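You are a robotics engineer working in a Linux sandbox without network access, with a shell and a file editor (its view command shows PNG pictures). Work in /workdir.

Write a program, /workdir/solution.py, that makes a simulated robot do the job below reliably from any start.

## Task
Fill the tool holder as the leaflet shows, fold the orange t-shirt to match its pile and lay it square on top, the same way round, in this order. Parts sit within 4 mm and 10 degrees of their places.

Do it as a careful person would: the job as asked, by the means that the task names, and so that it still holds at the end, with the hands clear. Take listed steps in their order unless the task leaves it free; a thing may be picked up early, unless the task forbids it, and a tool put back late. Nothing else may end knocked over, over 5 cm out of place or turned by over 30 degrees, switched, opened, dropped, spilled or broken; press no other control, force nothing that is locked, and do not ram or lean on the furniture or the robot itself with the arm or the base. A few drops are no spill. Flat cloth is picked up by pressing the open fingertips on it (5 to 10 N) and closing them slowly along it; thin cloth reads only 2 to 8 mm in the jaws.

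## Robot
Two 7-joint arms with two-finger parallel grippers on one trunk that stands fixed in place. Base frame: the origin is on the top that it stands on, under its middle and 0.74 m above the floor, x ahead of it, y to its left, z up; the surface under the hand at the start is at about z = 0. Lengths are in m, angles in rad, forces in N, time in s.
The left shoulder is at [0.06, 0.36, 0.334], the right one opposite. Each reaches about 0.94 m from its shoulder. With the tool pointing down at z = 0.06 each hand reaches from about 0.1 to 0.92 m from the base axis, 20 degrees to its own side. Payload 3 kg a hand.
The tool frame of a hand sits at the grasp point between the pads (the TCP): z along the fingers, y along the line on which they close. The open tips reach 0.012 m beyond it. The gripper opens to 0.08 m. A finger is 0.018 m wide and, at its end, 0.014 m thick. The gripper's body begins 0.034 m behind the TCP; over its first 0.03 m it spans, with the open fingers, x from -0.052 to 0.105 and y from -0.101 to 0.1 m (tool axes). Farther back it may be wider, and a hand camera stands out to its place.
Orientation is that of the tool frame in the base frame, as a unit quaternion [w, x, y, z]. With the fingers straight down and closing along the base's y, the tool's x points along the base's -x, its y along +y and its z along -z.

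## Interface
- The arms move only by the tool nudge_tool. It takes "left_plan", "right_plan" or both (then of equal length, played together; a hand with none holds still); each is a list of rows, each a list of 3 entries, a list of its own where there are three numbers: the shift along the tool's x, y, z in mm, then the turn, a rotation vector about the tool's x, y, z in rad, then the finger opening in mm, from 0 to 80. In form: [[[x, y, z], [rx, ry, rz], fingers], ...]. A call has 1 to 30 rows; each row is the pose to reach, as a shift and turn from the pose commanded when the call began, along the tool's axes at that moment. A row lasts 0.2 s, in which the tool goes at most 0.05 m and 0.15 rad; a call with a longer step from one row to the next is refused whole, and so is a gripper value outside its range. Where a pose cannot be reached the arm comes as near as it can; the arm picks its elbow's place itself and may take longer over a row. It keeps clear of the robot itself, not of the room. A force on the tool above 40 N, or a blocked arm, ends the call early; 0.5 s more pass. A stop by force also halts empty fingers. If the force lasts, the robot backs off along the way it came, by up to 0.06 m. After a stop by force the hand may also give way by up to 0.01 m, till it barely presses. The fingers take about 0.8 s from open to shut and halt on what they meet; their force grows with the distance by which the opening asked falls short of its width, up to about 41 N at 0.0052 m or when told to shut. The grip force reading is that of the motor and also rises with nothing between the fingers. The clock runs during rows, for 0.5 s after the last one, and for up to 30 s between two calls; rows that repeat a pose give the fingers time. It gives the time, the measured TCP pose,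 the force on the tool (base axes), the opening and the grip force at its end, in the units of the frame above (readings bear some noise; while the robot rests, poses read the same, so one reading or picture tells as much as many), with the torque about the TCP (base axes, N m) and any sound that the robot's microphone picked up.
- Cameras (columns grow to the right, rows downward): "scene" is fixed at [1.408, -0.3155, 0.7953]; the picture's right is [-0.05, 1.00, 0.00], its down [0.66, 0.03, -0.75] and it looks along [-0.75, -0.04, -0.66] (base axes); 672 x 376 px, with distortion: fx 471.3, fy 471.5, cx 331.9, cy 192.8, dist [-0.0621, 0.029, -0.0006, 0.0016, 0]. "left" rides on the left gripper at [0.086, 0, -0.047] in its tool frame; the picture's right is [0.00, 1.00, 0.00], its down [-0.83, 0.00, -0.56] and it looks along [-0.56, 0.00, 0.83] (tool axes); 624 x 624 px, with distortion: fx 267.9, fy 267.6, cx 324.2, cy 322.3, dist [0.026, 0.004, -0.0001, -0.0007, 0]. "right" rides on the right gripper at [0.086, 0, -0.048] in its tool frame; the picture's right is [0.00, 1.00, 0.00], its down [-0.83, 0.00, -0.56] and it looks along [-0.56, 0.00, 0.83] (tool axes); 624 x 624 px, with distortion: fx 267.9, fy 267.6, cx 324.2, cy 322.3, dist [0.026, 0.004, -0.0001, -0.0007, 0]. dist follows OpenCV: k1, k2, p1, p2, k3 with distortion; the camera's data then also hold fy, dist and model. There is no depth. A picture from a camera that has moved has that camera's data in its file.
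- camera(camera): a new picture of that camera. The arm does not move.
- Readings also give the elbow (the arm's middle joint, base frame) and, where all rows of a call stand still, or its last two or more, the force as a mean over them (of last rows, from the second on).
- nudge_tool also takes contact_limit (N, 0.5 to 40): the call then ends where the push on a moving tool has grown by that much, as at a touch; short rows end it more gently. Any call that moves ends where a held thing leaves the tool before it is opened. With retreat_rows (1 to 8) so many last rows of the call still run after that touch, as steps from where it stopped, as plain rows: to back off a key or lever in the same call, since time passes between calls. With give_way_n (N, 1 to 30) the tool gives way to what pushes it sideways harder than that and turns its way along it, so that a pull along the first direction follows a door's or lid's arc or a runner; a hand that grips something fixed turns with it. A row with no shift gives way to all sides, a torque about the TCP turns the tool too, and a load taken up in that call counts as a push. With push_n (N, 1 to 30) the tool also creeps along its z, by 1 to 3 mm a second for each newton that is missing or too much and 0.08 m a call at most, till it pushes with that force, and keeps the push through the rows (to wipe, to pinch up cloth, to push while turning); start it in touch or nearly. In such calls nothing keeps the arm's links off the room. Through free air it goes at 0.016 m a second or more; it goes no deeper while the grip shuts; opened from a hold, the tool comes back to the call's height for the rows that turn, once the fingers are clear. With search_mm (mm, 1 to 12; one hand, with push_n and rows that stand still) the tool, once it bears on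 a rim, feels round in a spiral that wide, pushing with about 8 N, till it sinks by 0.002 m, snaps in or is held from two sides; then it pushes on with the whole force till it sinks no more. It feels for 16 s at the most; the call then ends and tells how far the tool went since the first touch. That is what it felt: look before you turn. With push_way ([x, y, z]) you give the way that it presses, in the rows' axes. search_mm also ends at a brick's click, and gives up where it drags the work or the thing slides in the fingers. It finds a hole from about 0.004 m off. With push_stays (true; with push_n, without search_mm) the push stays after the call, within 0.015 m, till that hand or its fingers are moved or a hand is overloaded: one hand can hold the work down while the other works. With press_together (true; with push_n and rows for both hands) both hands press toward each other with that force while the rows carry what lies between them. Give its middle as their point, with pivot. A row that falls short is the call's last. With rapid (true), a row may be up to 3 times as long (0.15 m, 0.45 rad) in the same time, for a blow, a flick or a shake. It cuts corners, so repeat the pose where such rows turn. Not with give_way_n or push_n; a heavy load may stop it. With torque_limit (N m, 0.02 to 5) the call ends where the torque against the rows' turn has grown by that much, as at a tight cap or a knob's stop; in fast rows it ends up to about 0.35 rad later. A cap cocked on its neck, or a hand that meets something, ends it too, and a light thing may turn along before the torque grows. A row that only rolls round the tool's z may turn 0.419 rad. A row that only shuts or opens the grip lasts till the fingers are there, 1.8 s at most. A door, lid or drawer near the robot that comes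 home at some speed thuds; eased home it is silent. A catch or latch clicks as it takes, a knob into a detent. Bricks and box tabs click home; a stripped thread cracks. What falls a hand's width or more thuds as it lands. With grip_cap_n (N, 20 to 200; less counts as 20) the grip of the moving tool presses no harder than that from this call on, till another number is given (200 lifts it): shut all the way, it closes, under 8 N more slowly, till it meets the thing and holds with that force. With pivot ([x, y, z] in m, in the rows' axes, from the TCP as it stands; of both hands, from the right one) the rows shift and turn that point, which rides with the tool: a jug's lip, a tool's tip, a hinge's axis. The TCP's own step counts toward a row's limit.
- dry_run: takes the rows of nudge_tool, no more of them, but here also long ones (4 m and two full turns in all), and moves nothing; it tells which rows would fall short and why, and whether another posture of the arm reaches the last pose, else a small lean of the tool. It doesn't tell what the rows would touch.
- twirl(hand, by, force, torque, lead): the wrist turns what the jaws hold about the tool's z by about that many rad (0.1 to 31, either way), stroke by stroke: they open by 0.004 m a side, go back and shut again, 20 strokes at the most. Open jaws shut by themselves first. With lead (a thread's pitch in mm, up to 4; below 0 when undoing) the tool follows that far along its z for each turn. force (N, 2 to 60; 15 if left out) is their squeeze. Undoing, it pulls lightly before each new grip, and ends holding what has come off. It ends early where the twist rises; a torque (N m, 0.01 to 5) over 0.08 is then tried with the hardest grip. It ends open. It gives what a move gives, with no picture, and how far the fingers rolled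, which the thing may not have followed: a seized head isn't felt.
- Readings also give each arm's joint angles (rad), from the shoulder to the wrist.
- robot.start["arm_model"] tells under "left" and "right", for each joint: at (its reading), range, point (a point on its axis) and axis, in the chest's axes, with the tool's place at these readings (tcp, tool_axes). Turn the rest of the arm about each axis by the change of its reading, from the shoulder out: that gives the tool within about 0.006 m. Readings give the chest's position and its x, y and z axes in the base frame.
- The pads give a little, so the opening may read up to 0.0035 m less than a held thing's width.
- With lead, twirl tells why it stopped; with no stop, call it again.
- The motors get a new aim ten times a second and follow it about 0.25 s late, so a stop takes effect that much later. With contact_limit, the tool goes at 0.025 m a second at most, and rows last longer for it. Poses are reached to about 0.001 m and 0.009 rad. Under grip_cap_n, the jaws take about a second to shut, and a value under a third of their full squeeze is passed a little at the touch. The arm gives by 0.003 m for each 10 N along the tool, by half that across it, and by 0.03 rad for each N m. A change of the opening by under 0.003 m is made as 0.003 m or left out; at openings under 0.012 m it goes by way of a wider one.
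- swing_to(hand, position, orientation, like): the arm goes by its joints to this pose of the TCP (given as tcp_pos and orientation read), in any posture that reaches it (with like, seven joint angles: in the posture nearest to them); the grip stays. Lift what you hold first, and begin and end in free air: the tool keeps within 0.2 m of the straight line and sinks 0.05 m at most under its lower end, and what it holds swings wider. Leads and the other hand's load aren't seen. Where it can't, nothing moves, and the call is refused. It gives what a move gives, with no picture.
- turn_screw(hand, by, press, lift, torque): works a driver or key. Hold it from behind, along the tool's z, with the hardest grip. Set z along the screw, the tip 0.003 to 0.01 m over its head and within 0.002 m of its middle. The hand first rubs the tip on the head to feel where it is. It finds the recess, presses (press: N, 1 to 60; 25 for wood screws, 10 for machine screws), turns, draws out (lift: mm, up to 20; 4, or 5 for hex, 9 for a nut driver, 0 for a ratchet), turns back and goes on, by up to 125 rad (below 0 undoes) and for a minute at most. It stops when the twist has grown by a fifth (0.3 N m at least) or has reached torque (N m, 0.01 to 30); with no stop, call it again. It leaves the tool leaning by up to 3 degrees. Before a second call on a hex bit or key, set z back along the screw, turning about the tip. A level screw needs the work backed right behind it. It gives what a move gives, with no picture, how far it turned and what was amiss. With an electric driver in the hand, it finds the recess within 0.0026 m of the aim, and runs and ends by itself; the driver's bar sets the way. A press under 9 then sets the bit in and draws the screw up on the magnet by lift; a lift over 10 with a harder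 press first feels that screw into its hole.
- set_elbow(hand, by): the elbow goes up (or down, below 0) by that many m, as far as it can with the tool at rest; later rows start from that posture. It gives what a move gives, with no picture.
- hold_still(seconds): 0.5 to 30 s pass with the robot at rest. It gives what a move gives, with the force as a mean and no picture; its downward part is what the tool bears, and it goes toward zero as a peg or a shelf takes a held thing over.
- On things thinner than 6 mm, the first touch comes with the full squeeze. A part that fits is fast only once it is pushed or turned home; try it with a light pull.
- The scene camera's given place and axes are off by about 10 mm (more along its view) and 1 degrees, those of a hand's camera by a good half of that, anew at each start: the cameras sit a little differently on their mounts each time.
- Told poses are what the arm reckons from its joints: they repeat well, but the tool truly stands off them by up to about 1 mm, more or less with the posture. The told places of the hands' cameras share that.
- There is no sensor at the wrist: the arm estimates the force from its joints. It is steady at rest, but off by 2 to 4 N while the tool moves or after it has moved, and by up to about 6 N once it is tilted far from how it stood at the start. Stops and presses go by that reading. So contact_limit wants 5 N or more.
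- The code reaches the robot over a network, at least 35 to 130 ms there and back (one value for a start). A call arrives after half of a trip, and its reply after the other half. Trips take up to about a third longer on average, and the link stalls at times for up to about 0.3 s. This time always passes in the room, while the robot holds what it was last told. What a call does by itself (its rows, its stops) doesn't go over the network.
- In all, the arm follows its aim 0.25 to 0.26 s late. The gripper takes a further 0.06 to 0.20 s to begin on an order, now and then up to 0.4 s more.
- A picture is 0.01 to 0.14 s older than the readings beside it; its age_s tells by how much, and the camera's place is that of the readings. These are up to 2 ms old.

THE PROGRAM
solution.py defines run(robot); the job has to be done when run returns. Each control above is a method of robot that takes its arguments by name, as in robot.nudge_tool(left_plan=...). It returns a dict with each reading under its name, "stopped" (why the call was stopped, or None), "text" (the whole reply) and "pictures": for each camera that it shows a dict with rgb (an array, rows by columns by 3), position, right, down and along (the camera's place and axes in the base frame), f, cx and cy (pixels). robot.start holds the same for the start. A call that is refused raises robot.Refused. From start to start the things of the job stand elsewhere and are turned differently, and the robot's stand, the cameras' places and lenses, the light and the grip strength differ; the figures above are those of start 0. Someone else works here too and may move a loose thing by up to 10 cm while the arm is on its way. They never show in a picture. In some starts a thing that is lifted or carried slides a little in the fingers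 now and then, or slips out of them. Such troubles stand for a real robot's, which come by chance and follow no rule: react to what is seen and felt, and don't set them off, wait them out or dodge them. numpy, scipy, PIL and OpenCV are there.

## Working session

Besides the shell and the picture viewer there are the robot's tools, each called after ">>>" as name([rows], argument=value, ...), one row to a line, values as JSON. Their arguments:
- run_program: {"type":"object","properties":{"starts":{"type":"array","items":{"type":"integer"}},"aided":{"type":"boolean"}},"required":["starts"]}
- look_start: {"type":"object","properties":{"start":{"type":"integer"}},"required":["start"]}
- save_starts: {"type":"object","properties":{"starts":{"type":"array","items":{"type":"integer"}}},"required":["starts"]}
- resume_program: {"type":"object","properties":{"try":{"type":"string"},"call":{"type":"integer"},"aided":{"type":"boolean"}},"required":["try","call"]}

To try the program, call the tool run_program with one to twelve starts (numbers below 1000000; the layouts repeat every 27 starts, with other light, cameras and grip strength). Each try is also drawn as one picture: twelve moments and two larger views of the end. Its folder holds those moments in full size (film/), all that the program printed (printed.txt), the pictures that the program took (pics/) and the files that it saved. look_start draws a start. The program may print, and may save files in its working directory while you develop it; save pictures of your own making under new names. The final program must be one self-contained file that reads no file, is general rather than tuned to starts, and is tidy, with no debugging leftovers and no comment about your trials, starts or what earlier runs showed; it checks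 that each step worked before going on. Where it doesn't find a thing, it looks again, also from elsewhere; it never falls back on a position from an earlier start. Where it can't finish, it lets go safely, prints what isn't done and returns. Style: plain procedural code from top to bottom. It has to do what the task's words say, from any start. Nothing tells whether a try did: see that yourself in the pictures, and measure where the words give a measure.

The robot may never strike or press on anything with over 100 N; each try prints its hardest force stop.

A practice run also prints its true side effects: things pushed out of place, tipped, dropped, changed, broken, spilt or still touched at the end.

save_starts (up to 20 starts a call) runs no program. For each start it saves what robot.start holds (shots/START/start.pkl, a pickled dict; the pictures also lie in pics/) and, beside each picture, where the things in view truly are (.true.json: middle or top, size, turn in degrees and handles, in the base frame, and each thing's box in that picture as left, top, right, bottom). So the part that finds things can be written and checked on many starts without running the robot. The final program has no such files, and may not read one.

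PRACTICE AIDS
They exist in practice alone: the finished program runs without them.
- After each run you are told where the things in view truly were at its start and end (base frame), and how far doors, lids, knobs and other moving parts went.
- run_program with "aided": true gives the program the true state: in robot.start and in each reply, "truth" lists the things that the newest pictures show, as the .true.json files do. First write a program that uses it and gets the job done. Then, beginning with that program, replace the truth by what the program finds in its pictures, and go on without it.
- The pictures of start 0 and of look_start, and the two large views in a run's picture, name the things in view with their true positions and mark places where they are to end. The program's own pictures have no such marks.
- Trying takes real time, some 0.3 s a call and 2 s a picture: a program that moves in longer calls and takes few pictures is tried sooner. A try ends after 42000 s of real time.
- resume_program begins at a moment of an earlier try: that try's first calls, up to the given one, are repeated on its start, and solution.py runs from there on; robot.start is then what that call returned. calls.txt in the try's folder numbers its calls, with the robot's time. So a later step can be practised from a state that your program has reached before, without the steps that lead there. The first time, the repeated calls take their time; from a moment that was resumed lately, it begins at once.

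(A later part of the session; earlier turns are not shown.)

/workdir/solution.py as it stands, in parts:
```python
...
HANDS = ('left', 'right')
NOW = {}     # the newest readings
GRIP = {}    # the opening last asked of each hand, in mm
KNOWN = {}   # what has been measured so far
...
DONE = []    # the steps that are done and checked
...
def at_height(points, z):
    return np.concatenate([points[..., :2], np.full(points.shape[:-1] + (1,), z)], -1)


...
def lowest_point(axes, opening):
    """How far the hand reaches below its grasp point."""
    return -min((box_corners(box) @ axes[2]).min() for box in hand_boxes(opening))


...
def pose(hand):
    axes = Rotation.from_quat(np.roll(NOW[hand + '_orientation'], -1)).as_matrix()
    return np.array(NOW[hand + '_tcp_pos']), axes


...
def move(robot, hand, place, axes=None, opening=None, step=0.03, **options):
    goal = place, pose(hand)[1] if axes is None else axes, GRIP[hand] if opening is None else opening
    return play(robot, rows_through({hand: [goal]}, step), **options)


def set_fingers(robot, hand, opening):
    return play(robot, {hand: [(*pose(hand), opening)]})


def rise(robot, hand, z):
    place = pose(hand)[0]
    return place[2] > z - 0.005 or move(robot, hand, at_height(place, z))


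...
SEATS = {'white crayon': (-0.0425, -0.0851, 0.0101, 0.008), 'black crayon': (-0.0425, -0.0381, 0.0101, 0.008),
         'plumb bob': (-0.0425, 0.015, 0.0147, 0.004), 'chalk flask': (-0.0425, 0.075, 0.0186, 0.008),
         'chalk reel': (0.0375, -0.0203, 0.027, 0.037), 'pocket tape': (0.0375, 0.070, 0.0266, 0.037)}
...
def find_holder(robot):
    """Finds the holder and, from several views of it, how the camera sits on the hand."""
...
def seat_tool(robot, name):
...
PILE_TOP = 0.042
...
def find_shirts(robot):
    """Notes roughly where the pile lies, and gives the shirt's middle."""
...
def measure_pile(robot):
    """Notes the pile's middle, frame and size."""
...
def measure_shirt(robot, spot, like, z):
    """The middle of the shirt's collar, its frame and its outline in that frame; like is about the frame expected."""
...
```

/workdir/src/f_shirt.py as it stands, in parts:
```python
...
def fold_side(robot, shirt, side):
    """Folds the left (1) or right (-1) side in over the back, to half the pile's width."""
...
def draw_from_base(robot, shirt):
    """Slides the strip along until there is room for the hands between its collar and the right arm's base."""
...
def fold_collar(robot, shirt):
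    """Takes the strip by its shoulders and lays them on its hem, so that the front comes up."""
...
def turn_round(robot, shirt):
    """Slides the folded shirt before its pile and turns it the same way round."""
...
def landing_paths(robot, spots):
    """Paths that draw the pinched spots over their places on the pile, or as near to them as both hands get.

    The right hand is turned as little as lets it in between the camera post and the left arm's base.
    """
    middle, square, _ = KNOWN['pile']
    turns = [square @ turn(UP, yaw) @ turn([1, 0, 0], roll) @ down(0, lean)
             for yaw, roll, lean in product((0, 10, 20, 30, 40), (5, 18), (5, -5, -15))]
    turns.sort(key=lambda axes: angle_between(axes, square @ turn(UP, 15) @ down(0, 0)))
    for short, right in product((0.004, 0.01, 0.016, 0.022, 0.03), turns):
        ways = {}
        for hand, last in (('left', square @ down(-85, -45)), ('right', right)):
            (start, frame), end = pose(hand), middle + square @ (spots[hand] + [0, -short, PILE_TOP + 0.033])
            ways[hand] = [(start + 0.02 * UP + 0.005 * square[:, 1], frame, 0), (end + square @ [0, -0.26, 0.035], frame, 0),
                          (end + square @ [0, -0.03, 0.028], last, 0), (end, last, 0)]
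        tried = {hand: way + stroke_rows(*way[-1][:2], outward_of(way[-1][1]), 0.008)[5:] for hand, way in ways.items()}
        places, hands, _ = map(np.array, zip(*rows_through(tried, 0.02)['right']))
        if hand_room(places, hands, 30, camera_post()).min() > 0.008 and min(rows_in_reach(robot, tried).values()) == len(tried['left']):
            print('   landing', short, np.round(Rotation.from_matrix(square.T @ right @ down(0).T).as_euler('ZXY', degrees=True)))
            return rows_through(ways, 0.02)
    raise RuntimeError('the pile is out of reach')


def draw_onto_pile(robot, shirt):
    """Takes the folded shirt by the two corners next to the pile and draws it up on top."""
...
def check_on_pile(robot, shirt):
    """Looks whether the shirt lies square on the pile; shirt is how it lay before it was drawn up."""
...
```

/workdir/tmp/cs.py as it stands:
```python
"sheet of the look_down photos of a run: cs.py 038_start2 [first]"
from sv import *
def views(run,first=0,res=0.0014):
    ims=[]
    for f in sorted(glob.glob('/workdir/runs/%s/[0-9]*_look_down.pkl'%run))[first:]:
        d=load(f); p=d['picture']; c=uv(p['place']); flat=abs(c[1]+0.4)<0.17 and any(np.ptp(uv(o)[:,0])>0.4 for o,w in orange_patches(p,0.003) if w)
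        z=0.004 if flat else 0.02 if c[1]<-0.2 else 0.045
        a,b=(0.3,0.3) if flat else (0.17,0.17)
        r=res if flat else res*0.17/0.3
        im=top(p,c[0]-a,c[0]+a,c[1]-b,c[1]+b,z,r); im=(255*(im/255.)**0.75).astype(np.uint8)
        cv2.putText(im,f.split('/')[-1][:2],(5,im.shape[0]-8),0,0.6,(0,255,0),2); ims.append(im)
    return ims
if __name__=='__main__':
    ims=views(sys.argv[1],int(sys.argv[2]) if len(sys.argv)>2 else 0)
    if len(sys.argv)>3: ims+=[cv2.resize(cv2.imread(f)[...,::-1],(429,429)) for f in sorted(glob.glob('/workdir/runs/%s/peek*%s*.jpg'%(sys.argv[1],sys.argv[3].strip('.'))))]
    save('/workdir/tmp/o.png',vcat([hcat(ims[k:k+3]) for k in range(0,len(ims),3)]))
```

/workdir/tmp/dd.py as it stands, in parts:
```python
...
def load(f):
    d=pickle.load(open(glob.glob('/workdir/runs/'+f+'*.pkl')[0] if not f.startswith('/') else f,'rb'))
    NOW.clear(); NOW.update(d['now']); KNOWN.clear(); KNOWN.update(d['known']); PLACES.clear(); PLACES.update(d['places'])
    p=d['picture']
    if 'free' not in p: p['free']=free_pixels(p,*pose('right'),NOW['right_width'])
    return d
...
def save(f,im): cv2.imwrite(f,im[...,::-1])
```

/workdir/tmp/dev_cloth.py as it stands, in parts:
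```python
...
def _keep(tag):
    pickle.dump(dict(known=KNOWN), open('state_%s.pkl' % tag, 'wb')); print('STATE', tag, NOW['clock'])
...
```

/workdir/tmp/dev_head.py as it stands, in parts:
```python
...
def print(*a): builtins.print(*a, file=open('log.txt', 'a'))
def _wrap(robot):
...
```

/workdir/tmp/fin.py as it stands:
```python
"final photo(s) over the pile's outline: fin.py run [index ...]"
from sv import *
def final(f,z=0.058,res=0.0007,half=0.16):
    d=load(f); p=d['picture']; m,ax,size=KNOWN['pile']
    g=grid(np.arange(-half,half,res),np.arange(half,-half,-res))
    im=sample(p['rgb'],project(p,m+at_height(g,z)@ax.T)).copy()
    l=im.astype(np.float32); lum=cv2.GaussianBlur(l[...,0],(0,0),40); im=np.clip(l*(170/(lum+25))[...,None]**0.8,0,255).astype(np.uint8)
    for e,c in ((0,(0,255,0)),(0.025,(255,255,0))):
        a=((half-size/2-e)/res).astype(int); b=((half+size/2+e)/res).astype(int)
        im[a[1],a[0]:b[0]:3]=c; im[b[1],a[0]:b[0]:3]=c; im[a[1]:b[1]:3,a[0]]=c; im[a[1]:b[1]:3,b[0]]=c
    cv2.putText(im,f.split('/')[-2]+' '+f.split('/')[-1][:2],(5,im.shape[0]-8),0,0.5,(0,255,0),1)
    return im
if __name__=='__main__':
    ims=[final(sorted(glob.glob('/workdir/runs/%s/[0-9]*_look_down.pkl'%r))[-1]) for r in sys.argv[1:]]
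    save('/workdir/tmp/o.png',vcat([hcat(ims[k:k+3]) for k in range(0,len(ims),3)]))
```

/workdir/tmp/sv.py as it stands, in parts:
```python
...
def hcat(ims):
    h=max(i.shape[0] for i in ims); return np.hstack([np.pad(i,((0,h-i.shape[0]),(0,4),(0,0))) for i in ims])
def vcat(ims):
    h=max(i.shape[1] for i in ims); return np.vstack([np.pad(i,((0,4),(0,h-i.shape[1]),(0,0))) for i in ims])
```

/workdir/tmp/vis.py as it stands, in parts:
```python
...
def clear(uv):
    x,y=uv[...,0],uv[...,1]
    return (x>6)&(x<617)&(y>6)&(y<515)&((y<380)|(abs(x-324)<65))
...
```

View /workdir/tmp/o.png

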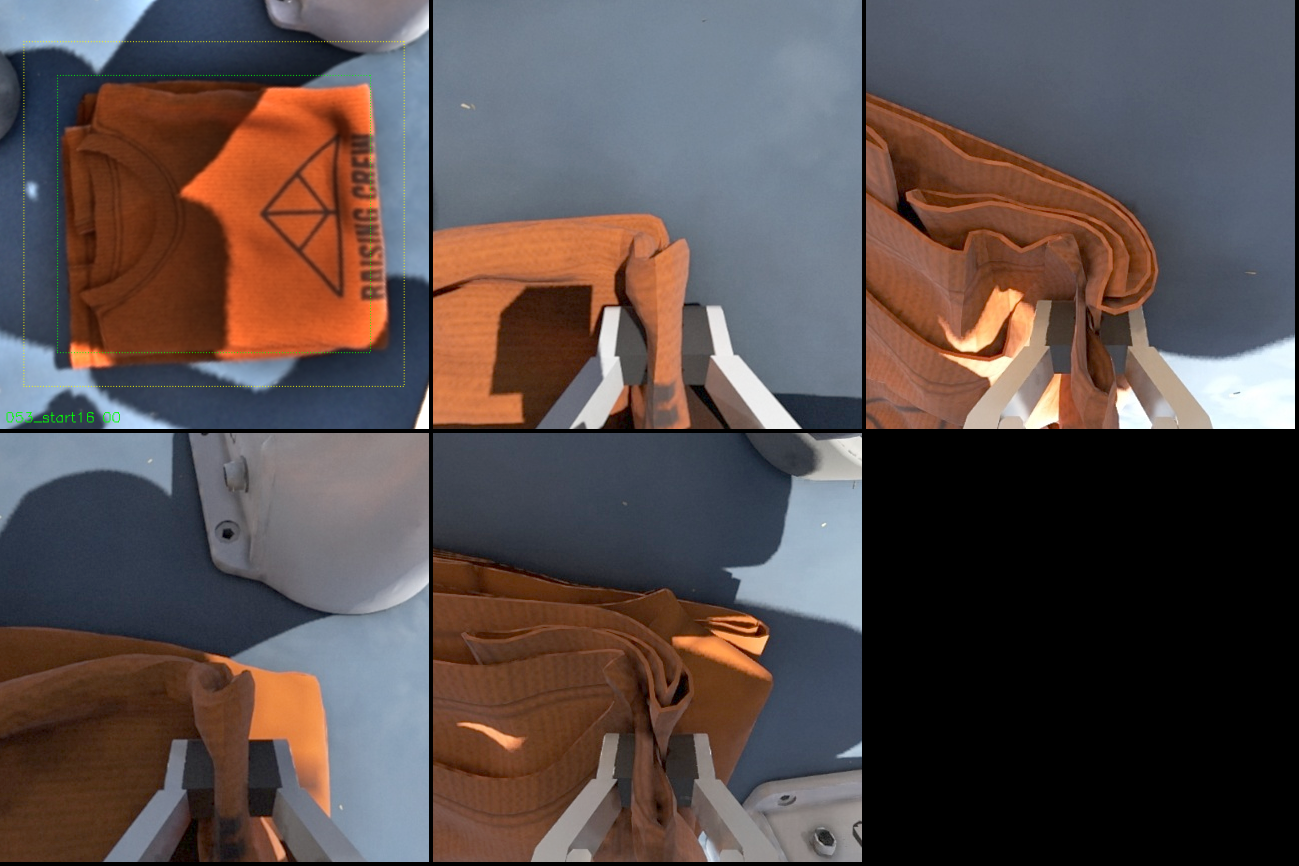

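```bash
cd /workdir; cat > src/z_run.py <<'EOF'


# ---------------------------------------------------------------- the job

def clear_hands(robot):
    """Sets down what the hands still hold, opens them and lifts them clear."""
    for hand in HANDS:
        if GRIP[hand] == 0 and NOW[hand + '_width'] > 0.0008:
            place, axes = pose(hand)
            move(robot, hand, at_height(place, min(place[2], lowest_point(axes, 0) + 0.01)), step=0.005, contact_limit=6)
            set_fingers(robot, hand, 1000 * NOW[hand + '_width'] + 15)
    for hand in HANDS:
        rise(robot, hand, 0.2)


def run(robot):
    NOW.update(robot.start)
    GRIP.update(left=80, right=80)
    KNOWN.update(arms=robot.start['arm_model'], mount=np.zeros(6))
    try:
        move(robot, 'left', np.array([0.45, 0.3, 0.3]))
        find_holder(robot)
        for name in SEATS:
            seat_tool(robot, name)
        spot = find_shirts(robot)
        measure_pile(robot)
        shirt = measure_shirt(robot, spot, None, 0.003)
        shirt = fold_side(robot, shirt, 1)
        shirt = fold_side(robot, shirt, -1)
        shirt = draw_from_base(robot, shirt)
        shirt = fold_collar(robot, shirt)
        DONE.append('folding the shirt')
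        measure_pile(robot)
        shirt = turn_round(robot, shirt)
        shirt = draw_onto_pile(robot, shirt)
        check_on_pile(robot, shirt)
        print('The holder is filled and the shirt lies folded on its pile.')
    except (RuntimeError, robot.Refused) as trouble:
        undone = [step for step in (*SEATS, 'folding the shirt', 'laying it on the pile') if step not in DONE]
        print(f'Stopped: {trouble}. Not done: {", ".join(undone)}.')
        clear_hands(robot)
EOF
cat > tmp/dev_full.py <<'EOF'

def _staged(name, tags):
    f = globals()[name]; tags = list(tags)
    def g(*a):
        shirt = f(*a); KNOWN['_shirt'] = shirt; _keep(tags.pop(0)); return shirt
    globals()[name] = g
for _n, _t in (('fold_side', 'bc'), ('draw_from_base', 'd'), ('fold_collar', 'e'), ('turn_round', 'f'), ('draw_onto_pile', 'g')): _staged(_n, _t)
_run = run
def run(robot): _run(_wrap(robot))
EOF
cat > tmp/full.sh <<'EOF'
#!/bin/bash
cd /workdir; cat src/[a-z]_*.py tmp/dev_head.py > solution.py; sed -n '1,/^def _last_state/p' tmp/dev_cloth.py | head -n -1 >> solution.py; cat tmp/dev_full.py >> solution.py; python3 -m pyflakes solution.py 2>/dev/null | head; python3 -c "import ast;ast.parse(open('solution.py').read())"
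EOF
chmod +x tmp/full.sh
python3 - <<'EOF'
s=open('src/f_shirt.py').read()
s=s.replace("product((0.004, 0.01, 0.016, 0.022, 0.03), turns)","product((0, 0.006, 0.012, 0.018, 0.026), turns)")
s=s.replace("spots[hand] + [0, -short, PILE_TOP + 0.033]","spots[hand] + [-0.004, -short, PILE_TOP + 0.033]")
open('src/f_shirt.py','w').write(s)
EOF
tmp/full.sh; tail -30 solution.py
```

```text
    return p

def _init(robot):
    NOW.update(robot.start); GRIP.update({h: 1000 * NOW[h + '_width'] for h in HANDS})
    if 'arm_model' in robot.start: KNOWN.update(arms=robot.start['arm_model'], mount=np.zeros(6))
    return _wrap(robot)

EU = np.array([1, 1, 0]) / 2 ** .5; EV = np.array([-1, 1, 0]) / 2 ** .5
np.set_printoptions(precision=3, suppress=True, linewidth=200)
def uv(p): p = np.asarray(p); return np.stack([p[..., :2] @ EU[:2], p[..., :2] @ EV[:2]], -1)
def show(tag):
    print('  ', tag, NOW['clock'], *[f"| {h[0]} {np.r_[uv(pose(h)[0]), pose(h)[0][2]]} F{NOW[h + '_contact_force']} w{NOW[h + '_width']}" for h in HANDS])
def peek(robot, tag, cams=('right', 'left')):
    for c in cams:
        cv2.imwrite('peek_%02d_%s_%s.jpg' % (len(LOG), tag, c), robot.camera(camera=c)['pictures'][c]['rgb'][..., ::-1])
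def _resume(robot, f):
    d = pickle.load(open(f, 'rb')); robot = _init(robot)
    KNOWN.update(d['known']); DONE[:] = list(SEATS); PLACES.update({n: seat_of(n) for n in SEATS})
    return robot
def _keep(tag):
    pickle.dump(dict(known=KNOWN), open('state_%s.pkl' % tag, 'wb')); print('STATE', tag, NOW['clock'])

def _staged(name, tags):
    f = globals()[name]; tags = list(tags)
    def g(*a):
        shirt = f(*a); KNOWN['_shirt'] = shirt; _keep(tags.pop(0)); return shirt
    globals()[name] = g
for _n, _t in (('fold_side', 'bc'), ('draw_from_base', 'd'), ('fold_collar', 'e'), ('turn_round', 'f'), ('draw_onto_pile', 'g')): _staged(_n, _t)
_run = run
def run(robot): _run(_wrap(robot))
```

>>> run_program(starts=[45,38,36,31])

```text
start 45: the program ran to its end; ended at 522 s after 328 calls; force stops 1, the hardest at 48 N; side effects: none; picture: runs/054_start45/film.png
truly, at the start (base frame, m): chalk reel middle [0.895, -0.321, 0.016], turned 125.0 degrees; pocket tape middle [0.823, -0.41, 0.015], turned 141.0 degrees; plumb bob middle [0.765, -0.347, 0.013], turned 135.0 degrees; white crayon middle [0.736, -0.306, 0.009], turned 141.0 degrees; black crayon middle [0.704, -0.221, 0.009], turned 107.0 degrees; chalk flask middle [0.907, -0.448, 0.051], turned 128.0 degrees; orange t-shirt middle [0.418, -0.19, 0.002], its own corners (two of the hem, then the upper outer ends) [[0.473, 0.122, 0.002], [0.73, -0.136, 0.003], [0.522, -0.474, 0.003], [0.134, -0.086, 0.003]], the middle of its top edge [0.259, -0.349, 0.002], 100% lying open
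truly, at the end (base frame, m): chalk reel middle [0.766, -0.496, 0.053], turned 135.0 degrees; pocket tape middle [0.686, -0.417, 0.052], turned 44.0 degrees; plumb bob middle [0.667, -0.514, 0.049], turned -39.0 degrees; white crayon middle [0.739, -0.584, 0.064], turned -2.0 degrees; black crayon middle [0.706, -0.551, 0.064], turned -3.0 degrees; chalk flask middle [0.625, -0.47, 0.059], turned 96.0 degrees; orange t-shirt middle [0.185, 0.097, 0.041], its own corners (two of the hem, then the upper outer ends) [[0.095, 0.011, 0.04], [0.072, 0.067, 0.049], [0.149, 0.138, 0.05], [0.14, 0.113, 0.065]], the middle of its top edge [0.096, 0.026, 0.047], 25% lying open; folded orange t-shirt middle [0.156, 0.168, 0.031], turned 115.0 degrees; folded orange t-shirt middle [0.16, 0.164, 0.01], turned 112.0 degrees

start 38: the program ran to its end; ended at 587 s after 369 calls; force stops 2, the hardest at 48 N; side effects: none; picture: runs/054_start38/film.png
truly, at the start (base frame, m): chalk reel middle [0.9, -0.365, 0.016], turned 123.0 degrees; pocket tape middle [0.798, -0.385, 0.015], turned 141.0 degrees; plumb bob middle [0.785, -0.292, 0.013], turned 140.0 degrees; white crayon middle [0.729, -0.274, 0.009], turned 132.0 degrees; black crayon middle [0.624, -0.295, 0.009], turned 116.0 degrees; chalk flask middle [0.878, -0.486, 0.051], turned 130.0 degrees; orange t-shirt middle [0.418, -0.19, 0.002], its own corners (two of the hem, then the upper outer ends) [[0.473, 0.122, 0.002], [0.73, -0.136, 0.003], [0.522, -0.474, 0.003], [0.134, -0.086, 0.003]], the middle of its top edge [0.26, -0.349, 0.002], 100% lying open
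truly, at the end (base frame, m): chalk reel middle [0.766, -0.496, 0.053], turned 136.0 degrees; pocket tape middle [0.687, -0.417, 0.052], turned -86.0 degrees; plumb bob middle [0.669, -0.512, 0.049], turned -119.0 degrees; white crayon middle [0.739, -0.583, 0.064], turned -3.0 degrees; black crayon middle [0.705, -0.552, 0.064], turned -44.0 degrees; chalk flask middle [0.627, -0.47, 0.059], turned 148.0 degrees; orange t-shirt middle [0.182, 0.188, 0.054], its own corners (two of the hem, then the upper outer ends) [[0.107, 0.098, 0.049], [0.082, 0.146, 0.06], [0.144, 0.235, 0.05], [0.18, 0.135, 0.049]], the middle of its top edge [0.083, 0.133, 0.049], 26% lying open; folded orange t-shirt middle [0.176, 0.187, 0.031], turned 120.0 degrees; folded orange t-shirt middle [0.178, 0.186, 0.01], turned 117.0 degrees

start 36: the program ran to its end; ended at 513 s after 319 calls; force stops 2, the hardest at 46 N; side effects: none; picture: runs/054_start36/film.png
truly, at the start (base frame, m): chalk reel middle [0.866, -0.313, 0.016], turned 130.0 degrees; pocket tape middle [0.817, -0.407, 0.015], turned 144.0 degrees; plumb bob middle [0.759, -0.342, 0.013], turned 129.0 degrees; white crayon middle [0.686, -0.307, 0.009], turned 131.0 degrees; black crayon middle [0.668, -0.237, 0.009], turned 139.0 degrees; chalk flask middle [0.885, -0.483, 0.051], turned 151.0 degrees; orange t-shirt middle [0.418, -0.19, 0.002], its own corners (two of the hem, then the upper outer ends) [[0.473, 0.122, 0.002], [0.73, -0.136, 0.003], [0.522, -0.474, 0.003], [0.134, -0.086, 0.003]], the middle of its top edge [0.259, -0.349, 0.002], 100% lying open; tool holder leaflet middle [0.567, -0.733, 0.133], turned 127.0 degrees
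truly, at the end (base frame, m): chalk reel middle [0.764, -0.497, 0.053], turned 135.0 degrees; pocket tape middle [0.685, -0.417, 0.052], turned 41.0 degrees; plumb bob middle [0.668, -0.514, 0.049], turned 0.0 degrees; white crayon middle [0.739, -0.584, 0.064], turned -4.0 degrees; black crayon middle [0.706, -0.551, 0.064], turned -3.0 degrees; chalk flask middle [0.625, -0.471, 0.059], turned 124.0 degrees; orange t-shirt middle [0.172, 0.153, 0.053], its own corners (two of the hem, then the upper outer ends) [[0.156, 0.037, 0.055], [0.103, 0.074, 0.052], [0.103, 0.195, 0.051], [0.115, 0.139, 0.062]], the middle of its top edge [0.113, 0.048, 0.048], 27% lying open; folded orange t-shirt middle [0.159, 0.147, 0.031], turned 150.0 degrees; folded orange t-shirt middle [0.176, 0.136, 0.01], turned 147.0 degrees

start 31: the program ran to its end; ended at 535 s after 327 calls; force stops 1, the hardest at 48 N; side effects: none; picture: runs/054_start31/film.png
truly, at the start (base frame, m): chalk reel middle [0.917, -0.369, 0.016], turned 139.0 degrees; pocket tape middle [0.826, -0.398, 0.015], turned 112.0 degrees; plumb bob middle [0.774, -0.309, 0.013], turned 143.0 degrees; white crayon middle [0.713, -0.285, 0.009], turned 137.0 degrees; black crayon middle [0.685, -0.227, 0.009], turned 123.0 degrees; chalk flask middle [0.882, -0.496, 0.051], turned 157.0 degrees; orange t-shirt middle [0.418, -0.19, 0.002], its own corners (two of the hem, then the upper outer ends) [[0.473, 0.122, 0.002], [0.73, -0.136, 0.003], [0.522, -0.474, 0.003], [0.134, -0.086, 0.003]], the middle of its top edge [0.26, -0.349, 0.002], 100% lying open; tool holder leaflet middle [0.478, -0.733, 0.133], turned 142.0 degrees
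truly, at the end (base frame, m): chalk reel middle [0.766, -0.496, 0.053], turned 134.0 degrees; pocket tape middle [0.686, -0.416, 0.052], turned -3.0 degrees; plumb bob middle [0.668, -0.514, 0.049], turned -29.0 degrees; white crayon middle [0.739, -0.583, 0.064], turned -19.0 degrees; black crayon middle [0.705, -0.55, 0.064], turned -3.0 degrees; chalk flask middle [0.626, -0.469, 0.059], turned 129.0 degrees; orange t-shirt middle [0.177, 0.159, 0.053], its own corners (two of the hem, then the upper outer ends) [[0.1, 0.07, 0.052], [0.071, 0.136, 0.057], [0.147, 0.107, 0.047], [0.129, 0.182, 0.059]], the middle of its top edge [0.067, 0.112, 0.05], 28% lying open; folded orange t-shirt middle [0.171, 0.161, 0.031], turned 113.0 degrees; folded orange t-shirt middle [0.179, 0.153, 0.01], turned 111.0 degrees
```

```bash
cd /workdir; for r in runs/054_*; do echo == $r; sed -n '/find_shirts/,$p' $r/log.txt | grep -v look_down | cut -c1-190; done
```

```text
== runs/054_start31
   17 find_shirts None 325.7 None
pile [ 0.236 -0.012] -21.25 [0.234 0.213]
shirt [-0.076 -0.431] 7.105427357601002e-15 [-0.   -0.28] [0.498 0.28 ]
   pinched 351.9 | l [ 0.405 -0.277  0.014] F[-1.2, 2.3, 2.8] w0.004 | r [ 0.053 -0.176  0.016] F[-1.0, 2.5, 6.7] w0.0025
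   over 355.4 | l [ 0.404 -0.379  0.022] F[-0.4, 0.4, -1.7] w0.0036 | r [ 0.053 -0.461  0.023] F[-0.2, 1.2, -0.3] w0.0025
   stroke {'left': 0.045, 'right': 0.045}
shirt [-0.072 -0.363] -1.000000000000007 [-0.001 -0.277] [0.499 0.108]
STATE b 372.5
   pinched 387.4 | l [ 0.405 -0.526  0.014] F[-0.2, -1.8, 2.9] w0.0029 | r [ 0.056 -0.619  0.016] F[0.9, -0.7, 4.9] w0.0025
   over 390.8 | l [ 0.407 -0.426  0.023] F[-0.5, -1.3, 0.2] w0.0029 | r [ 0.06  -0.339  0.03 ] F[-1.5, -0.2, 0.3] w0.0025
   stroke {'left': 0.045, 'right': 0.045}
shirt [-0.07  -0.367] -0.5 [-0.001 -0.109] [0.499 0.106]
STATE c 405.8
   stop 413.0 nudge_tool {'contact_limit': 6} stopped in row 6 (right hand): the force on the tool changed by as much as  [ 0.467 -0.056  0.018]
   pressed 413.0 | l [0.672 0.106 0.25 ] F[0.0, 0.5, -1.1] w0.0749 | r [ 0.291 -0.37   0.018] F[-0.8, 2.5, 2.4] w0.0799
shirt [ 0.004 -0.368] -0.75 [-0.    -0.108] [0.48  0.106]
STATE d 419.9
   pinched 437.7 | l [ 0.049 -0.284  0.017] F[-2.8, -1.7, 6.0] w0.004 | r [ 0.049 -0.457  0.018] F[-3.0, 1.4, 3.6] w0.0054
   over 442.6 | l [ 0.464 -0.286  0.035] F[0.6, -0.1, 0.8] w0.0022 | r [ 0.461 -0.465  0.031] F[-1.1, 0.2, 3.1] w0.005
   stroke {'left': 0.03, 'right': 0.03}
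shirt [ 0.49  -0.371] -180.75 [-0.004 -0.103] [0.229 0.112]
STATE e 460.2
pile [ 0.236 -0.012] -21.25 [0.234 0.213]
   stop 472.3 nudge_tool {'contact_limit': 6} stopped in row 6 (right hand): the force on the tool changed by as much as  [0.533 0.002 0.023]
   pressed 472.3 | l [0.672 0.106 0.251] F[-1.3, -0.3, -1.3] w0.0749 | r [ 0.378 -0.375  0.023] F[-1.5, 1.6, 3.3] w0.0799
shirt [-0.003 -0.283] -17.499999999999996 [-0.002 -0.107] [0.239 0.109]
STATE f 490.3
   pinched 506.7 | l [ 0.194 -0.28   0.023] F[-0.2, -0.9, 1.6] w0.0101 | r [ 0.065 -0.236  0.021] F[-3.5, 2.4, 4.1] w0.0086
   landing 0 [30.  5. -5.]
   on 513.5 | l [0.321 0.021 0.074] F[15.5, 8.9, -0.4] w0.0101 | r [0.186 0.078 0.072] F[-18.8, -8.8, -2.4] w0.0083
   stroke {'left': 0.04, 'right': 0.016}
   stop 522.5 nudge_tool {} stopped in row 10 (right hand): the force on the tool passed its limit at 4 [0.089 0.174 0.129]
   out 524.5 | l [ 0.28  -0.162  0.184] F[-3.0, -0.7, -1.8] w0.0799 | r [ 0.125 -0.108  0.177] F[-1.9, 1.6, -1.1] w0.0799
STATE g 524.5
   on pile 0.75 [-0.     0.008  0.   ] 0 [0.238 0.215] 0.017
The holder is filled and the shirt lies folded on its pile.
== runs/054_start36
   17 find_shirts None 324.7 None
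pile [ 0.221 -0.019] 13.75 [0.236 0.209]
shirt [-0.075 -0.431] -0.5 [-0.    -0.279] [0.498 0.28 ]
   pinched 350.6 | l [ 0.408 -0.281  0.014] F[-1.1, -0.9, 6.4] w0.003 | r [ 0.059 -0.177  0.016] F[-2.7, 0.3, 5.8] w0.0019
   over 354.1 | l [ 0.407 -0.385  0.022] F[1.4, 1.0, 0.1] w0.003 | r [ 0.054 -0.466  0.024] F[-1.5, -1.3, 2.1] w0.0019
   stroke {'left': 0.045, 'right': 0.045}
shirt [-0.071 -0.361] -0.75 [-0.001 -0.279] [0.501 0.104]
STATE b 366.8
   pinched 380.9 | l [ 0.407 -0.52   0.014] F[1.7, -1.8, 2.9] w0.0026 | r [ 0.057 -0.617  0.016] F[-0.7, -2.5, 4.0] w0.0022
   over 384.3 | l [ 0.409 -0.418  0.023] F[0.0, -1.7, 1.5] w0.0022 | r [ 0.06  -0.329  0.03 ] F[-2.6, -1.6, 0.7] w0.0022
   stroke {'left': 0.045, 'right': 0.045}
shirt [-0.067 -0.366] -0.5 [-0.    -0.103] [0.501 0.104]
STATE c 394.8
   stop 402.0 nudge_tool {'contact_limit': 6} stopped in row 6 (right hand): the force on the tool changed by as much as  [ 0.469 -0.054  0.017]
   pressed 402.0 | l [0.671 0.106 0.251] F[2.7, 0.2, -0.1] w0.0747 | r [ 0.293 -0.37   0.017] F[-0.5, -1.2, 3.4] w0.0799
shirt [ 0.004 -0.367] -0.25 [-0.    -0.103] [0.481 0.104]
STATE d 408.9
   stop 425.4 nudge_tool {} stopped in row 10 (right hand): the force on the tool passed its limit at 4 [ 0.341 -0.294  0.017]
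   pinched 425.4 | l [ 0.035 -0.286  0.017] F[1.1, -0.9, 1.8] w0.0207 | r [ 0.033 -0.449  0.017] F[-0.1, -0.3, 3.8] w0.0215
   pinched 434.1 | l [ 0.048 -0.285  0.018] F[0.6, -4.3, 5.5] w0.003 | r [ 0.048 -0.45   0.017] F[-3.4, -2.8, 13.4] w0.0063
   over 439.1 | l [ 0.466 -0.283  0.036] F[1.8, -3.0, -0.7] w0.0026 | r [ 0.467 -0.454  0.034] F[-2.6, -0.8, 2.0] w0.0037
   stroke {'left': 0.03, 'right': 0.03}
shirt [ 0.498 -0.373] -180.50000000000003 [-0.002 -0.108] [0.233 0.1  ]
STATE e 450.8
pile [ 0.221 -0.019] 13.75 [0.235 0.209]
   stop 462.1 nudge_tool {'contact_limit': 6} stopped in row 6 (right hand): the force on the tool changed by as much as  [0.531 0.01  0.024]
   pressed 462.1 | l [0.672 0.106 0.25 ] F[0.4, 0.4, -0.7] w0.0747 | r [ 0.382 -0.369  0.024] F[-0.5, -0.7, 3.5] w0.0799
shirt [ 0.176 -0.368] 13.25 [-0.001 -0.104] [0.242 0.105]
STATE f 478.2
   pinched 491.9 | l [ 0.351 -0.268  0.022] F[1.9, 1.1, 4.3] w0.0078 | r [ 0.212 -0.296  0.02 ] F[-1.8, 0.4, 5.2] w0.0085
   landing 0 [20.  5. -5.]
   on 497.3 | l [0.273 0.054 0.076] F[4.5, 3.0, -0.1] w0.0078 | r [0.136 0.023 0.073] F[-3.6, -6.9, 0.9] w0.0078
   stroke {'left': 0.04, 'right': 0.04}
   stop 501.4 nudge_tool {} stopped in row 10 (right hand): the force on the tool passed its limit at 4 [0.075 0.115 0.124]
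   out 503.4 | l [ 0.349 -0.114  0.177] F[1.3, 0.5, -1.1] w0.0795 | r [ 0.177 -0.147  0.174] F[0.0, -0.9, -0.1] w0.0795
STATE g 503.4
   on pile 0.91 [0.006 0.006 0.   ] 2 [0.241 0.208] 0.01
The holder is filled and the shirt lies folded on its pile.
== runs/054_start38
   21 find_shirts None 369.4 None
pile [0.259 0.009] -15.75 [0.235 0.212]
shirt [-0.076 -0.429] 7.105427357601002e-15 [-0.    -0.281] [0.499 0.278]
   pinched 395.2 | l [ 0.407 -0.277  0.014] F[-0.8, -0.2, 6.6] w0.0037 | r [ 0.057 -0.176  0.016] F[-4.4, 1.3, 15.9] w0.0019
   over 398.6 | l [ 0.407 -0.376  0.022] F[2.3, -1.7, 3.5] w0.0037 | r [ 0.056 -0.459  0.024] F[-1.0, 0.3, 0.8] w0.0019
   stroke {'left': 0.045, 'right': 0.045}
shirt [-0.072 -0.363] -0.75 [-0.001 -0.278] [0.497 0.108]
STATE b 411.5
   stop 424.0 nudge_tool {} stopped in row 6 (right hand): the force on the tool passed its limit at 40 [ 0.488 -0.412  0.019]
   pinched 424.0 | l [ 0.407 -0.538  0.017] F[0.4, -1.7, 1.3] w0.0366 | r [ 0.054 -0.637  0.019] F[-0.1, 1.3, -0.7] w0.037
   pinched 431.5 | l [ 0.407 -0.521  0.015] F[4.0, -1.7, 4.3] w0.0033 | r [ 0.054 -0.62   0.016] F[1.9, -2.2, 7.6] w0.0037
   over 435.0 | l [ 0.409 -0.426  0.022] F[3.1, -1.6, 0.8] w0.0033 | r [ 0.056 -0.336  0.03 ] F[0.2, 0.6, 0.2] w0.0033
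   stroke {'left': 0.045, 'right': 0.045}
shirt [-0.069 -0.368] -0.75 [-0.    -0.106] [0.499 0.109]
STATE c 450.1
   stop 457.2 nudge_tool {'contact_limit': 6} stopped in row 6 (right hand): the force on the tool changed by as much as  [ 0.47  -0.058  0.018]
   pressed 457.2 | l [0.672 0.105 0.25 ] F[0.5, -0.9, 1.6] w0.0755 | r [ 0.291 -0.373  0.018] F[-0.2, -0.1, 2.0] w0.0799
shirt [ 0.003 -0.369] -1.000000000000007 [-0.    -0.105] [0.483 0.108]
STATE d 464.0
   pinched 481.6 | l [ 0.05  -0.284  0.018] F[-0.1, -2.6, 5.6] w0.0048 | r [ 0.045 -0.453  0.017] F[-1.4, -1.2, 7.1] w0.0063
   over 486.6 | l [ 0.464 -0.284  0.035] F[3.9, -3.2, 2.2] w0.0041 | r [ 0.464 -0.463  0.035] F[-1.3, 2.0, 0.0] w0.0044
   stroke {'left': 0.03, 'right': 0.03}
shirt [ 0.498 -0.384] -181.5 [-0.   -0.11] [0.239 0.101]
STATE e 498.3
pile [0.259 0.009] -15.999999999999996 [0.235 0.212]
   stop 510.4 nudge_tool {'contact_limit': 6} stopped in row 6 (right hand): the force on the tool changed by as much as  [0.535 0.003 0.027]
   pressed 510.4 | l [0.672 0.105 0.25 ] F[0.3, -1.0, 0.3] w0.0747 | r [ 0.38  -0.376  0.027] F[-0.6, 0.1, 2.4] w0.0795
shirt [ 0.066 -0.218] -36.5 [-0.001 -0.109] [0.238 0.096]
   stop 535.0 nudge_tool {'contact_limit': 6} stopped in row 6 (right hand): the force on the tool changed by as much as  [ 0.32  -0.096  0.024]
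   pressed 535.0 | l [0.672 0.105 0.25 ] F[0.8, -1.4, 0.4] w0.0747 | r [ 0.158 -0.294  0.024] F[-0.9, 0.1, 3.2] w0.0795
shirt [ 0.055 -0.266] -17.499999999999996 [-0.001 -0.107] [0.24  0.096]
STATE f 542.5
   pinched 557.3 | l [ 0.249 -0.277  0.023] F[2.3, -3.2, 6.0] w0.0074 | r [ 0.12  -0.233  0.02 ] F[-2.6, 0.6, 5.0] w0.0085
   landing 0 [30.  5. -5.]
   on 564.0 | l [0.34  0.045 0.074] F[14.1, 12.2, 2.9] w0.007 | r [0.199 0.083 0.073] F[-13.5, -16.0, -0.7] w0.0078
   stroke {'left': 0.04, 'right': 0.004}
   stop 573.3 nudge_tool {} stopped in row 10 (right hand): the force on the tool passed its limit at 4 [0.103 0.187 0.128]
   out 575.5 | l [ 0.316 -0.144  0.18 ] F[-0.5, -1.2, 0.7] w0.0799 | r [ 0.159 -0.114  0.176] F[-0.2, -0.6, -1.5] w0.0799
STATE g 575.5
   on pile 0.62 [0.002 0.008 0.   ] 1 [0.238 0.201] 0.018
The holder is filled and the shirt lies folded on its pile.
== runs/054_start45
   17 find_shirts None 316.0 None
pile [0.229 0.01 ] -20.75 [0.235 0.214]
shirt [-0.077 -0.429] 0.25 [-0.    -0.281] [0.5  0.28]
   pinched 343.4 | l [ 0.405 -0.275  0.014] F[-2.6, 1.0, 4.4] w0.0033 | r [ 0.053 -0.173  0.015] F[-1.2, 1.5, 3.5] w0.0022
   over 346.8 | l [ 0.405 -0.374  0.023] F[0.5, -2.4, 4.1] w0.0033 | r [ 0.054 -0.458  0.023] F[0.3, 2.8, 0.3] w0.0022
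   stroke {'left': 0.045, 'right': 0.045}
shirt [-0.075 -0.365] -2.0 [-0.    -0.278] [0.5   0.107]
STATE b 359.0
   pinched 373.0 | l [ 0.4   -0.534  0.014] F[-0.3, -3.4, 3.6] w0.0031 | r [ 0.047 -0.623  0.015] F[1.1, -0.8, 4.3] w0.0024
   over 376.4 | l [ 0.403 -0.439  0.024] F[-1.4, -2.4, 3.0] w0.0031 | r [ 0.056 -0.342  0.03 ] F[0.4, 2.6, 0.7] w0.0022
   stroke {'left': 0.045, 'right': 0.045}
shirt [-0.072 -0.37 ] -1.250000000000007 [-0.001 -0.107] [0.5   0.107]
STATE c 386.4
   stop 393.2 nudge_tool {'contact_limit': 6} stopped in row 6 (right hand): the force on the tool changed by as much as  [ 0.472 -0.063  0.017]
   pressed 393.2 | l [0.672 0.105 0.25 ] F[1.3, -2.1, 1.1] w0.075 | r [ 0.289 -0.379  0.017] F[0.0, 0.3, 2.4] w0.0801
shirt [ 0.002 -0.368] -1.5 [-0.001 -0.108] [0.488 0.106]
STATE d 400.0
   pinched 417.2 | l [ 0.05  -0.285  0.018] F[0.6, -3.2, 5.3] w0.004 | r [ 0.046 -0.457  0.017] F[-0.3, 0.1, 8.5] w0.0046
   over 421.9 | l [ 0.463 -0.289  0.036] F[4.9, -3.0, -0.2] w0.0024 | r [ 0.459 -0.471  0.033] F[-2.8, 2.9, 0.2] w0.0044
   stroke {'left': 0.03, 'right': 0.03}
shirt [ 0.489 -0.369] -180.0 [-0.002 -0.1  ] [0.232 0.115]
STATE e 437.6
pile [0.229 0.01 ] -20.5 [0.235 0.213]
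   stop 449.1 nudge_tool {'contact_limit': 6} stopped in row 7 (right hand): the force on the tool changed by as much as  [ 0.53  -0.003  0.024]
   pressed 449.1 | l [0.672 0.106 0.25 ] F[-0.8, -0.1, 0.6] w0.0746 | r [ 0.373 -0.377  0.024] F[1.9, -0.1, 4.5] w0.0796
shirt [-0.012 -0.236] -35.5 [-0.002 -0.087] [0.241 0.129]
   stop 474.8 nudge_tool {'contact_limit': 6} stopped in row 6 (right hand): the force on the tool changed by as much as  [ 0.274 -0.134  0.024]
   pressed 474.8 | l [0.672 0.106 0.25 ] F[-0.4, -0.5, 0.7] w0.0746 | r [ 0.099 -0.289  0.024] F[-0.5, 0.5, 3.1] w0.0796
shirt [-0.006 -0.258] -30.0 [-0.003 -0.083] [0.242 0.13 ]
STATE f 482.9
   pinched 499.7 | l [ 0.197 -0.28   0.023] F[-1.3, -3.1, 1.6] w0.0095 | r [ 0.078 -0.211  0.02 ] F[0.8, 2.9, 6.3] w0.0079
   landing 0 [40. 18.  5.]
   stop 505.1 nudge_tool {} stopped in row 18 (right hand): the force on the tool passed its limit at 4 [0.097 0.094 0.108]
   on 505.1 | l [ 0.282 -0.047  0.101] F[-1.5, -0.6, 0.4] w0.0095 | r [ 0.135 -0.002  0.108] F[0.7, -1.3, 1.1] w0.0077
   stroke {'left': 0.04, 'right': 0.04}
   out 511.3 | l [ 0.239 -0.225  0.211] F[-1.8, -1.1, 0.4] w0.0801 | r [ 0.074 -0.176  0.218] F[0.7, -1.0, 0.2] w0.0799
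STATE g 511.3
   on pile 0.46 [-0.01  -0.087  0.   ] 4 [0.241 0.212] 0.064
Stopped: the shirt does not lie square on the pile. Not done: laying it on the pile.
```

```bash
cd /workdir/tmp; cat > row.py <<'EOF'
"row.py first run...: one row of look_down photos for each run"
from cs import *
from fin import final
rows=[]
for r in sys.argv[2:]:
    n=int(sys.argv[1]); fs=sorted(glob.glob('/workdir/runs/%s/[0-9]*_look_down.pkl'%r)); vs=views(r); ims=[]
    for k,(f,v) in enumerate(zip(fs,vs)):
        d=load(f); over=KNOWN['pile'][1] is not None and np.linalg.norm((d['picture']['place']-KNOWN['pile'][0])[:2])<0.1
        if over and k<len(fs)-1: continue
        ims.append(cv2.resize(final(f) if over else v,(360,360),interpolation=cv2.INTER_AREA))
    rows.append(hcat(ims[-n:]))
save('o.png',vcat(rows))
EOF
python3 row.py 4 054_start45 054_start38 054_start36 054_start31
```

```text
(no output)
```

View /workdir/tmp/o.png

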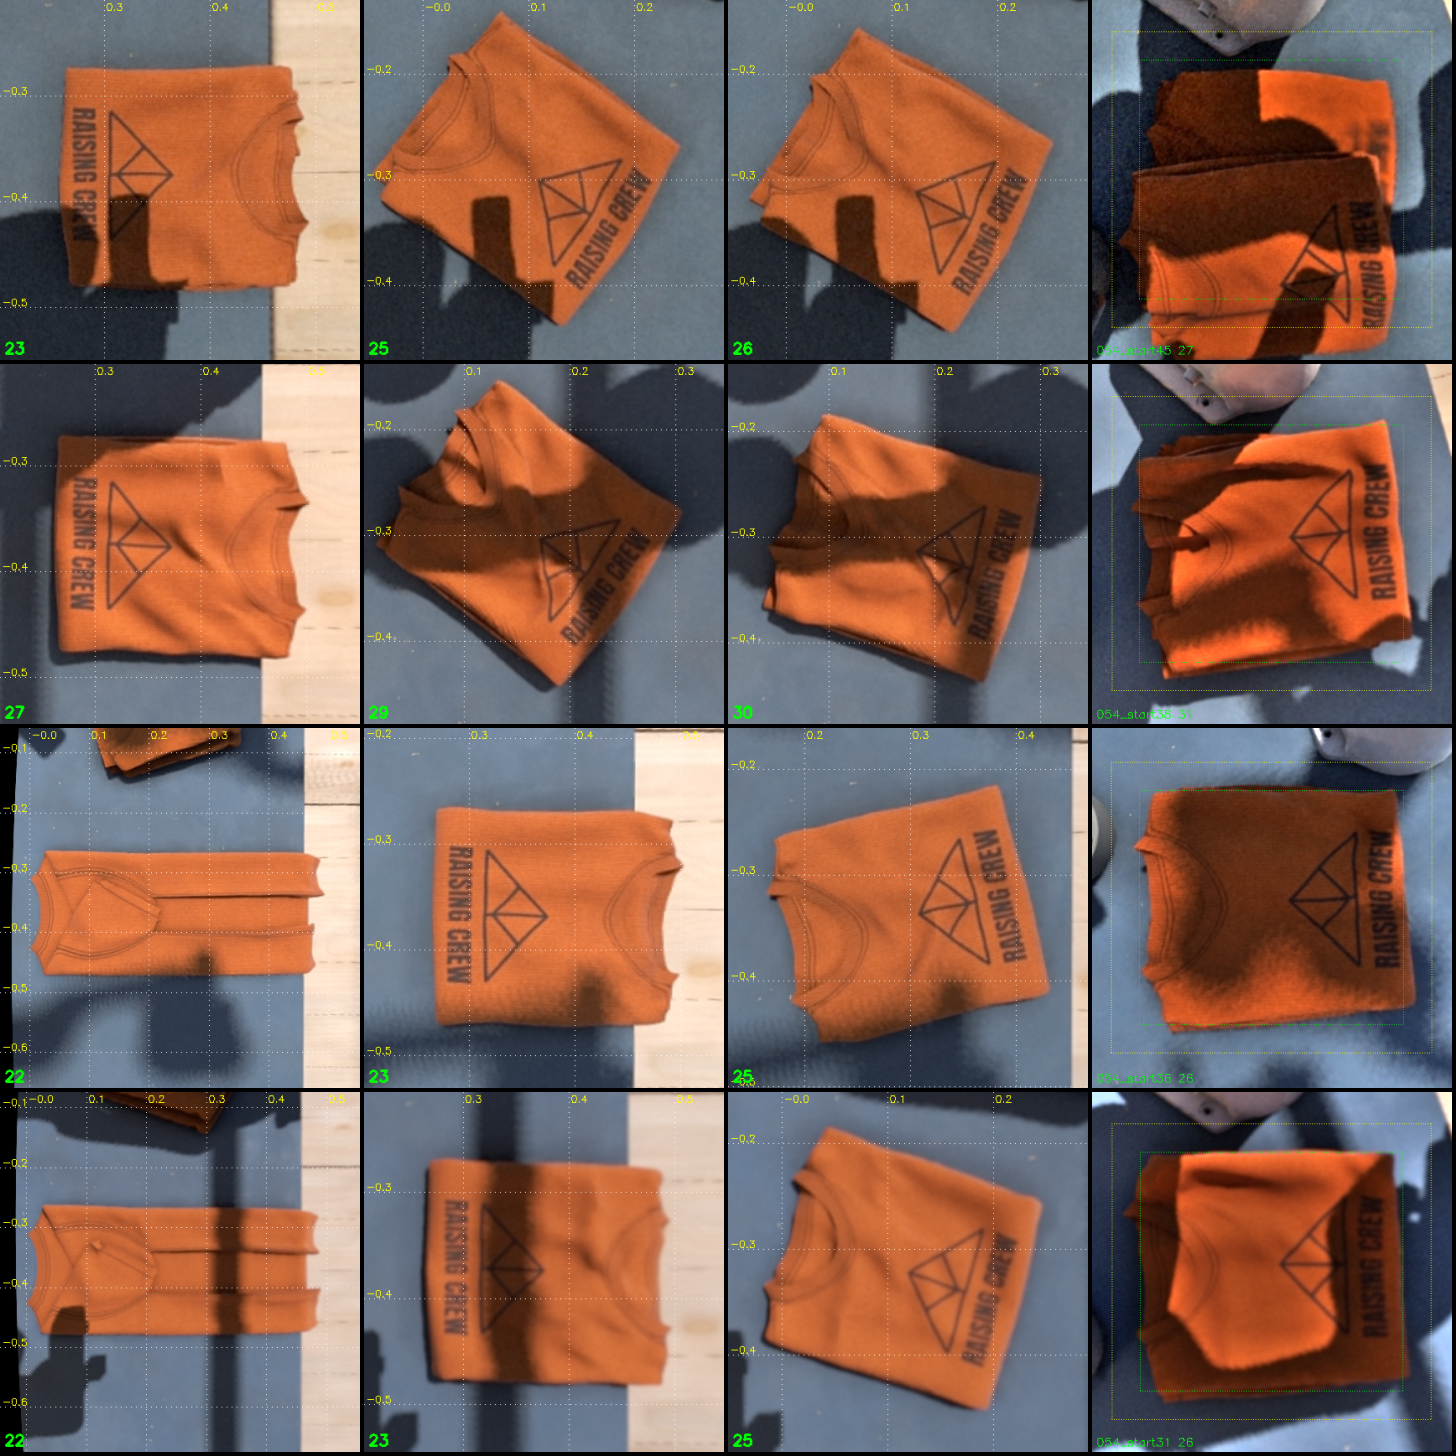

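```bash
cd /workdir/tmp; cat > sh2.py <<'EOF'
"sh2.py run i j [peek tags]: look_down photos i..j and peeks"
from cs import *
r=sys.argv[1]; ims=views(r)[int(sys.argv[2]):int(sys.argv[3])]
for t in sys.argv[4:]:
    for f in sorted(glob.glob('/workdir/runs/%s/peek*%s*.jpg'%(r,t))):
        im=cv2.imread(f)[...,::-1][120:549,100:529]; ims.append((255*(im/255.)**0.65).astype(np.uint8))
save('o.png',vcat([hcat(ims[k:k+4]) for k in range(0,len(ims),4)]))
EOF
ls ../runs/054_start38 | grep peek; python3 sh2.py 054_start38 2 6 27_shut over
```

```text
peek_27_over_left.jpg
peek_27_over_right.jpg
peek_27_shut_left.jpg
peek_27_shut_right.jpg
peek_31_on_left.jpg
peek_31_on_right.jpg
peek_31_shut_left.jpg
peek_31_shut_right.jpg
```

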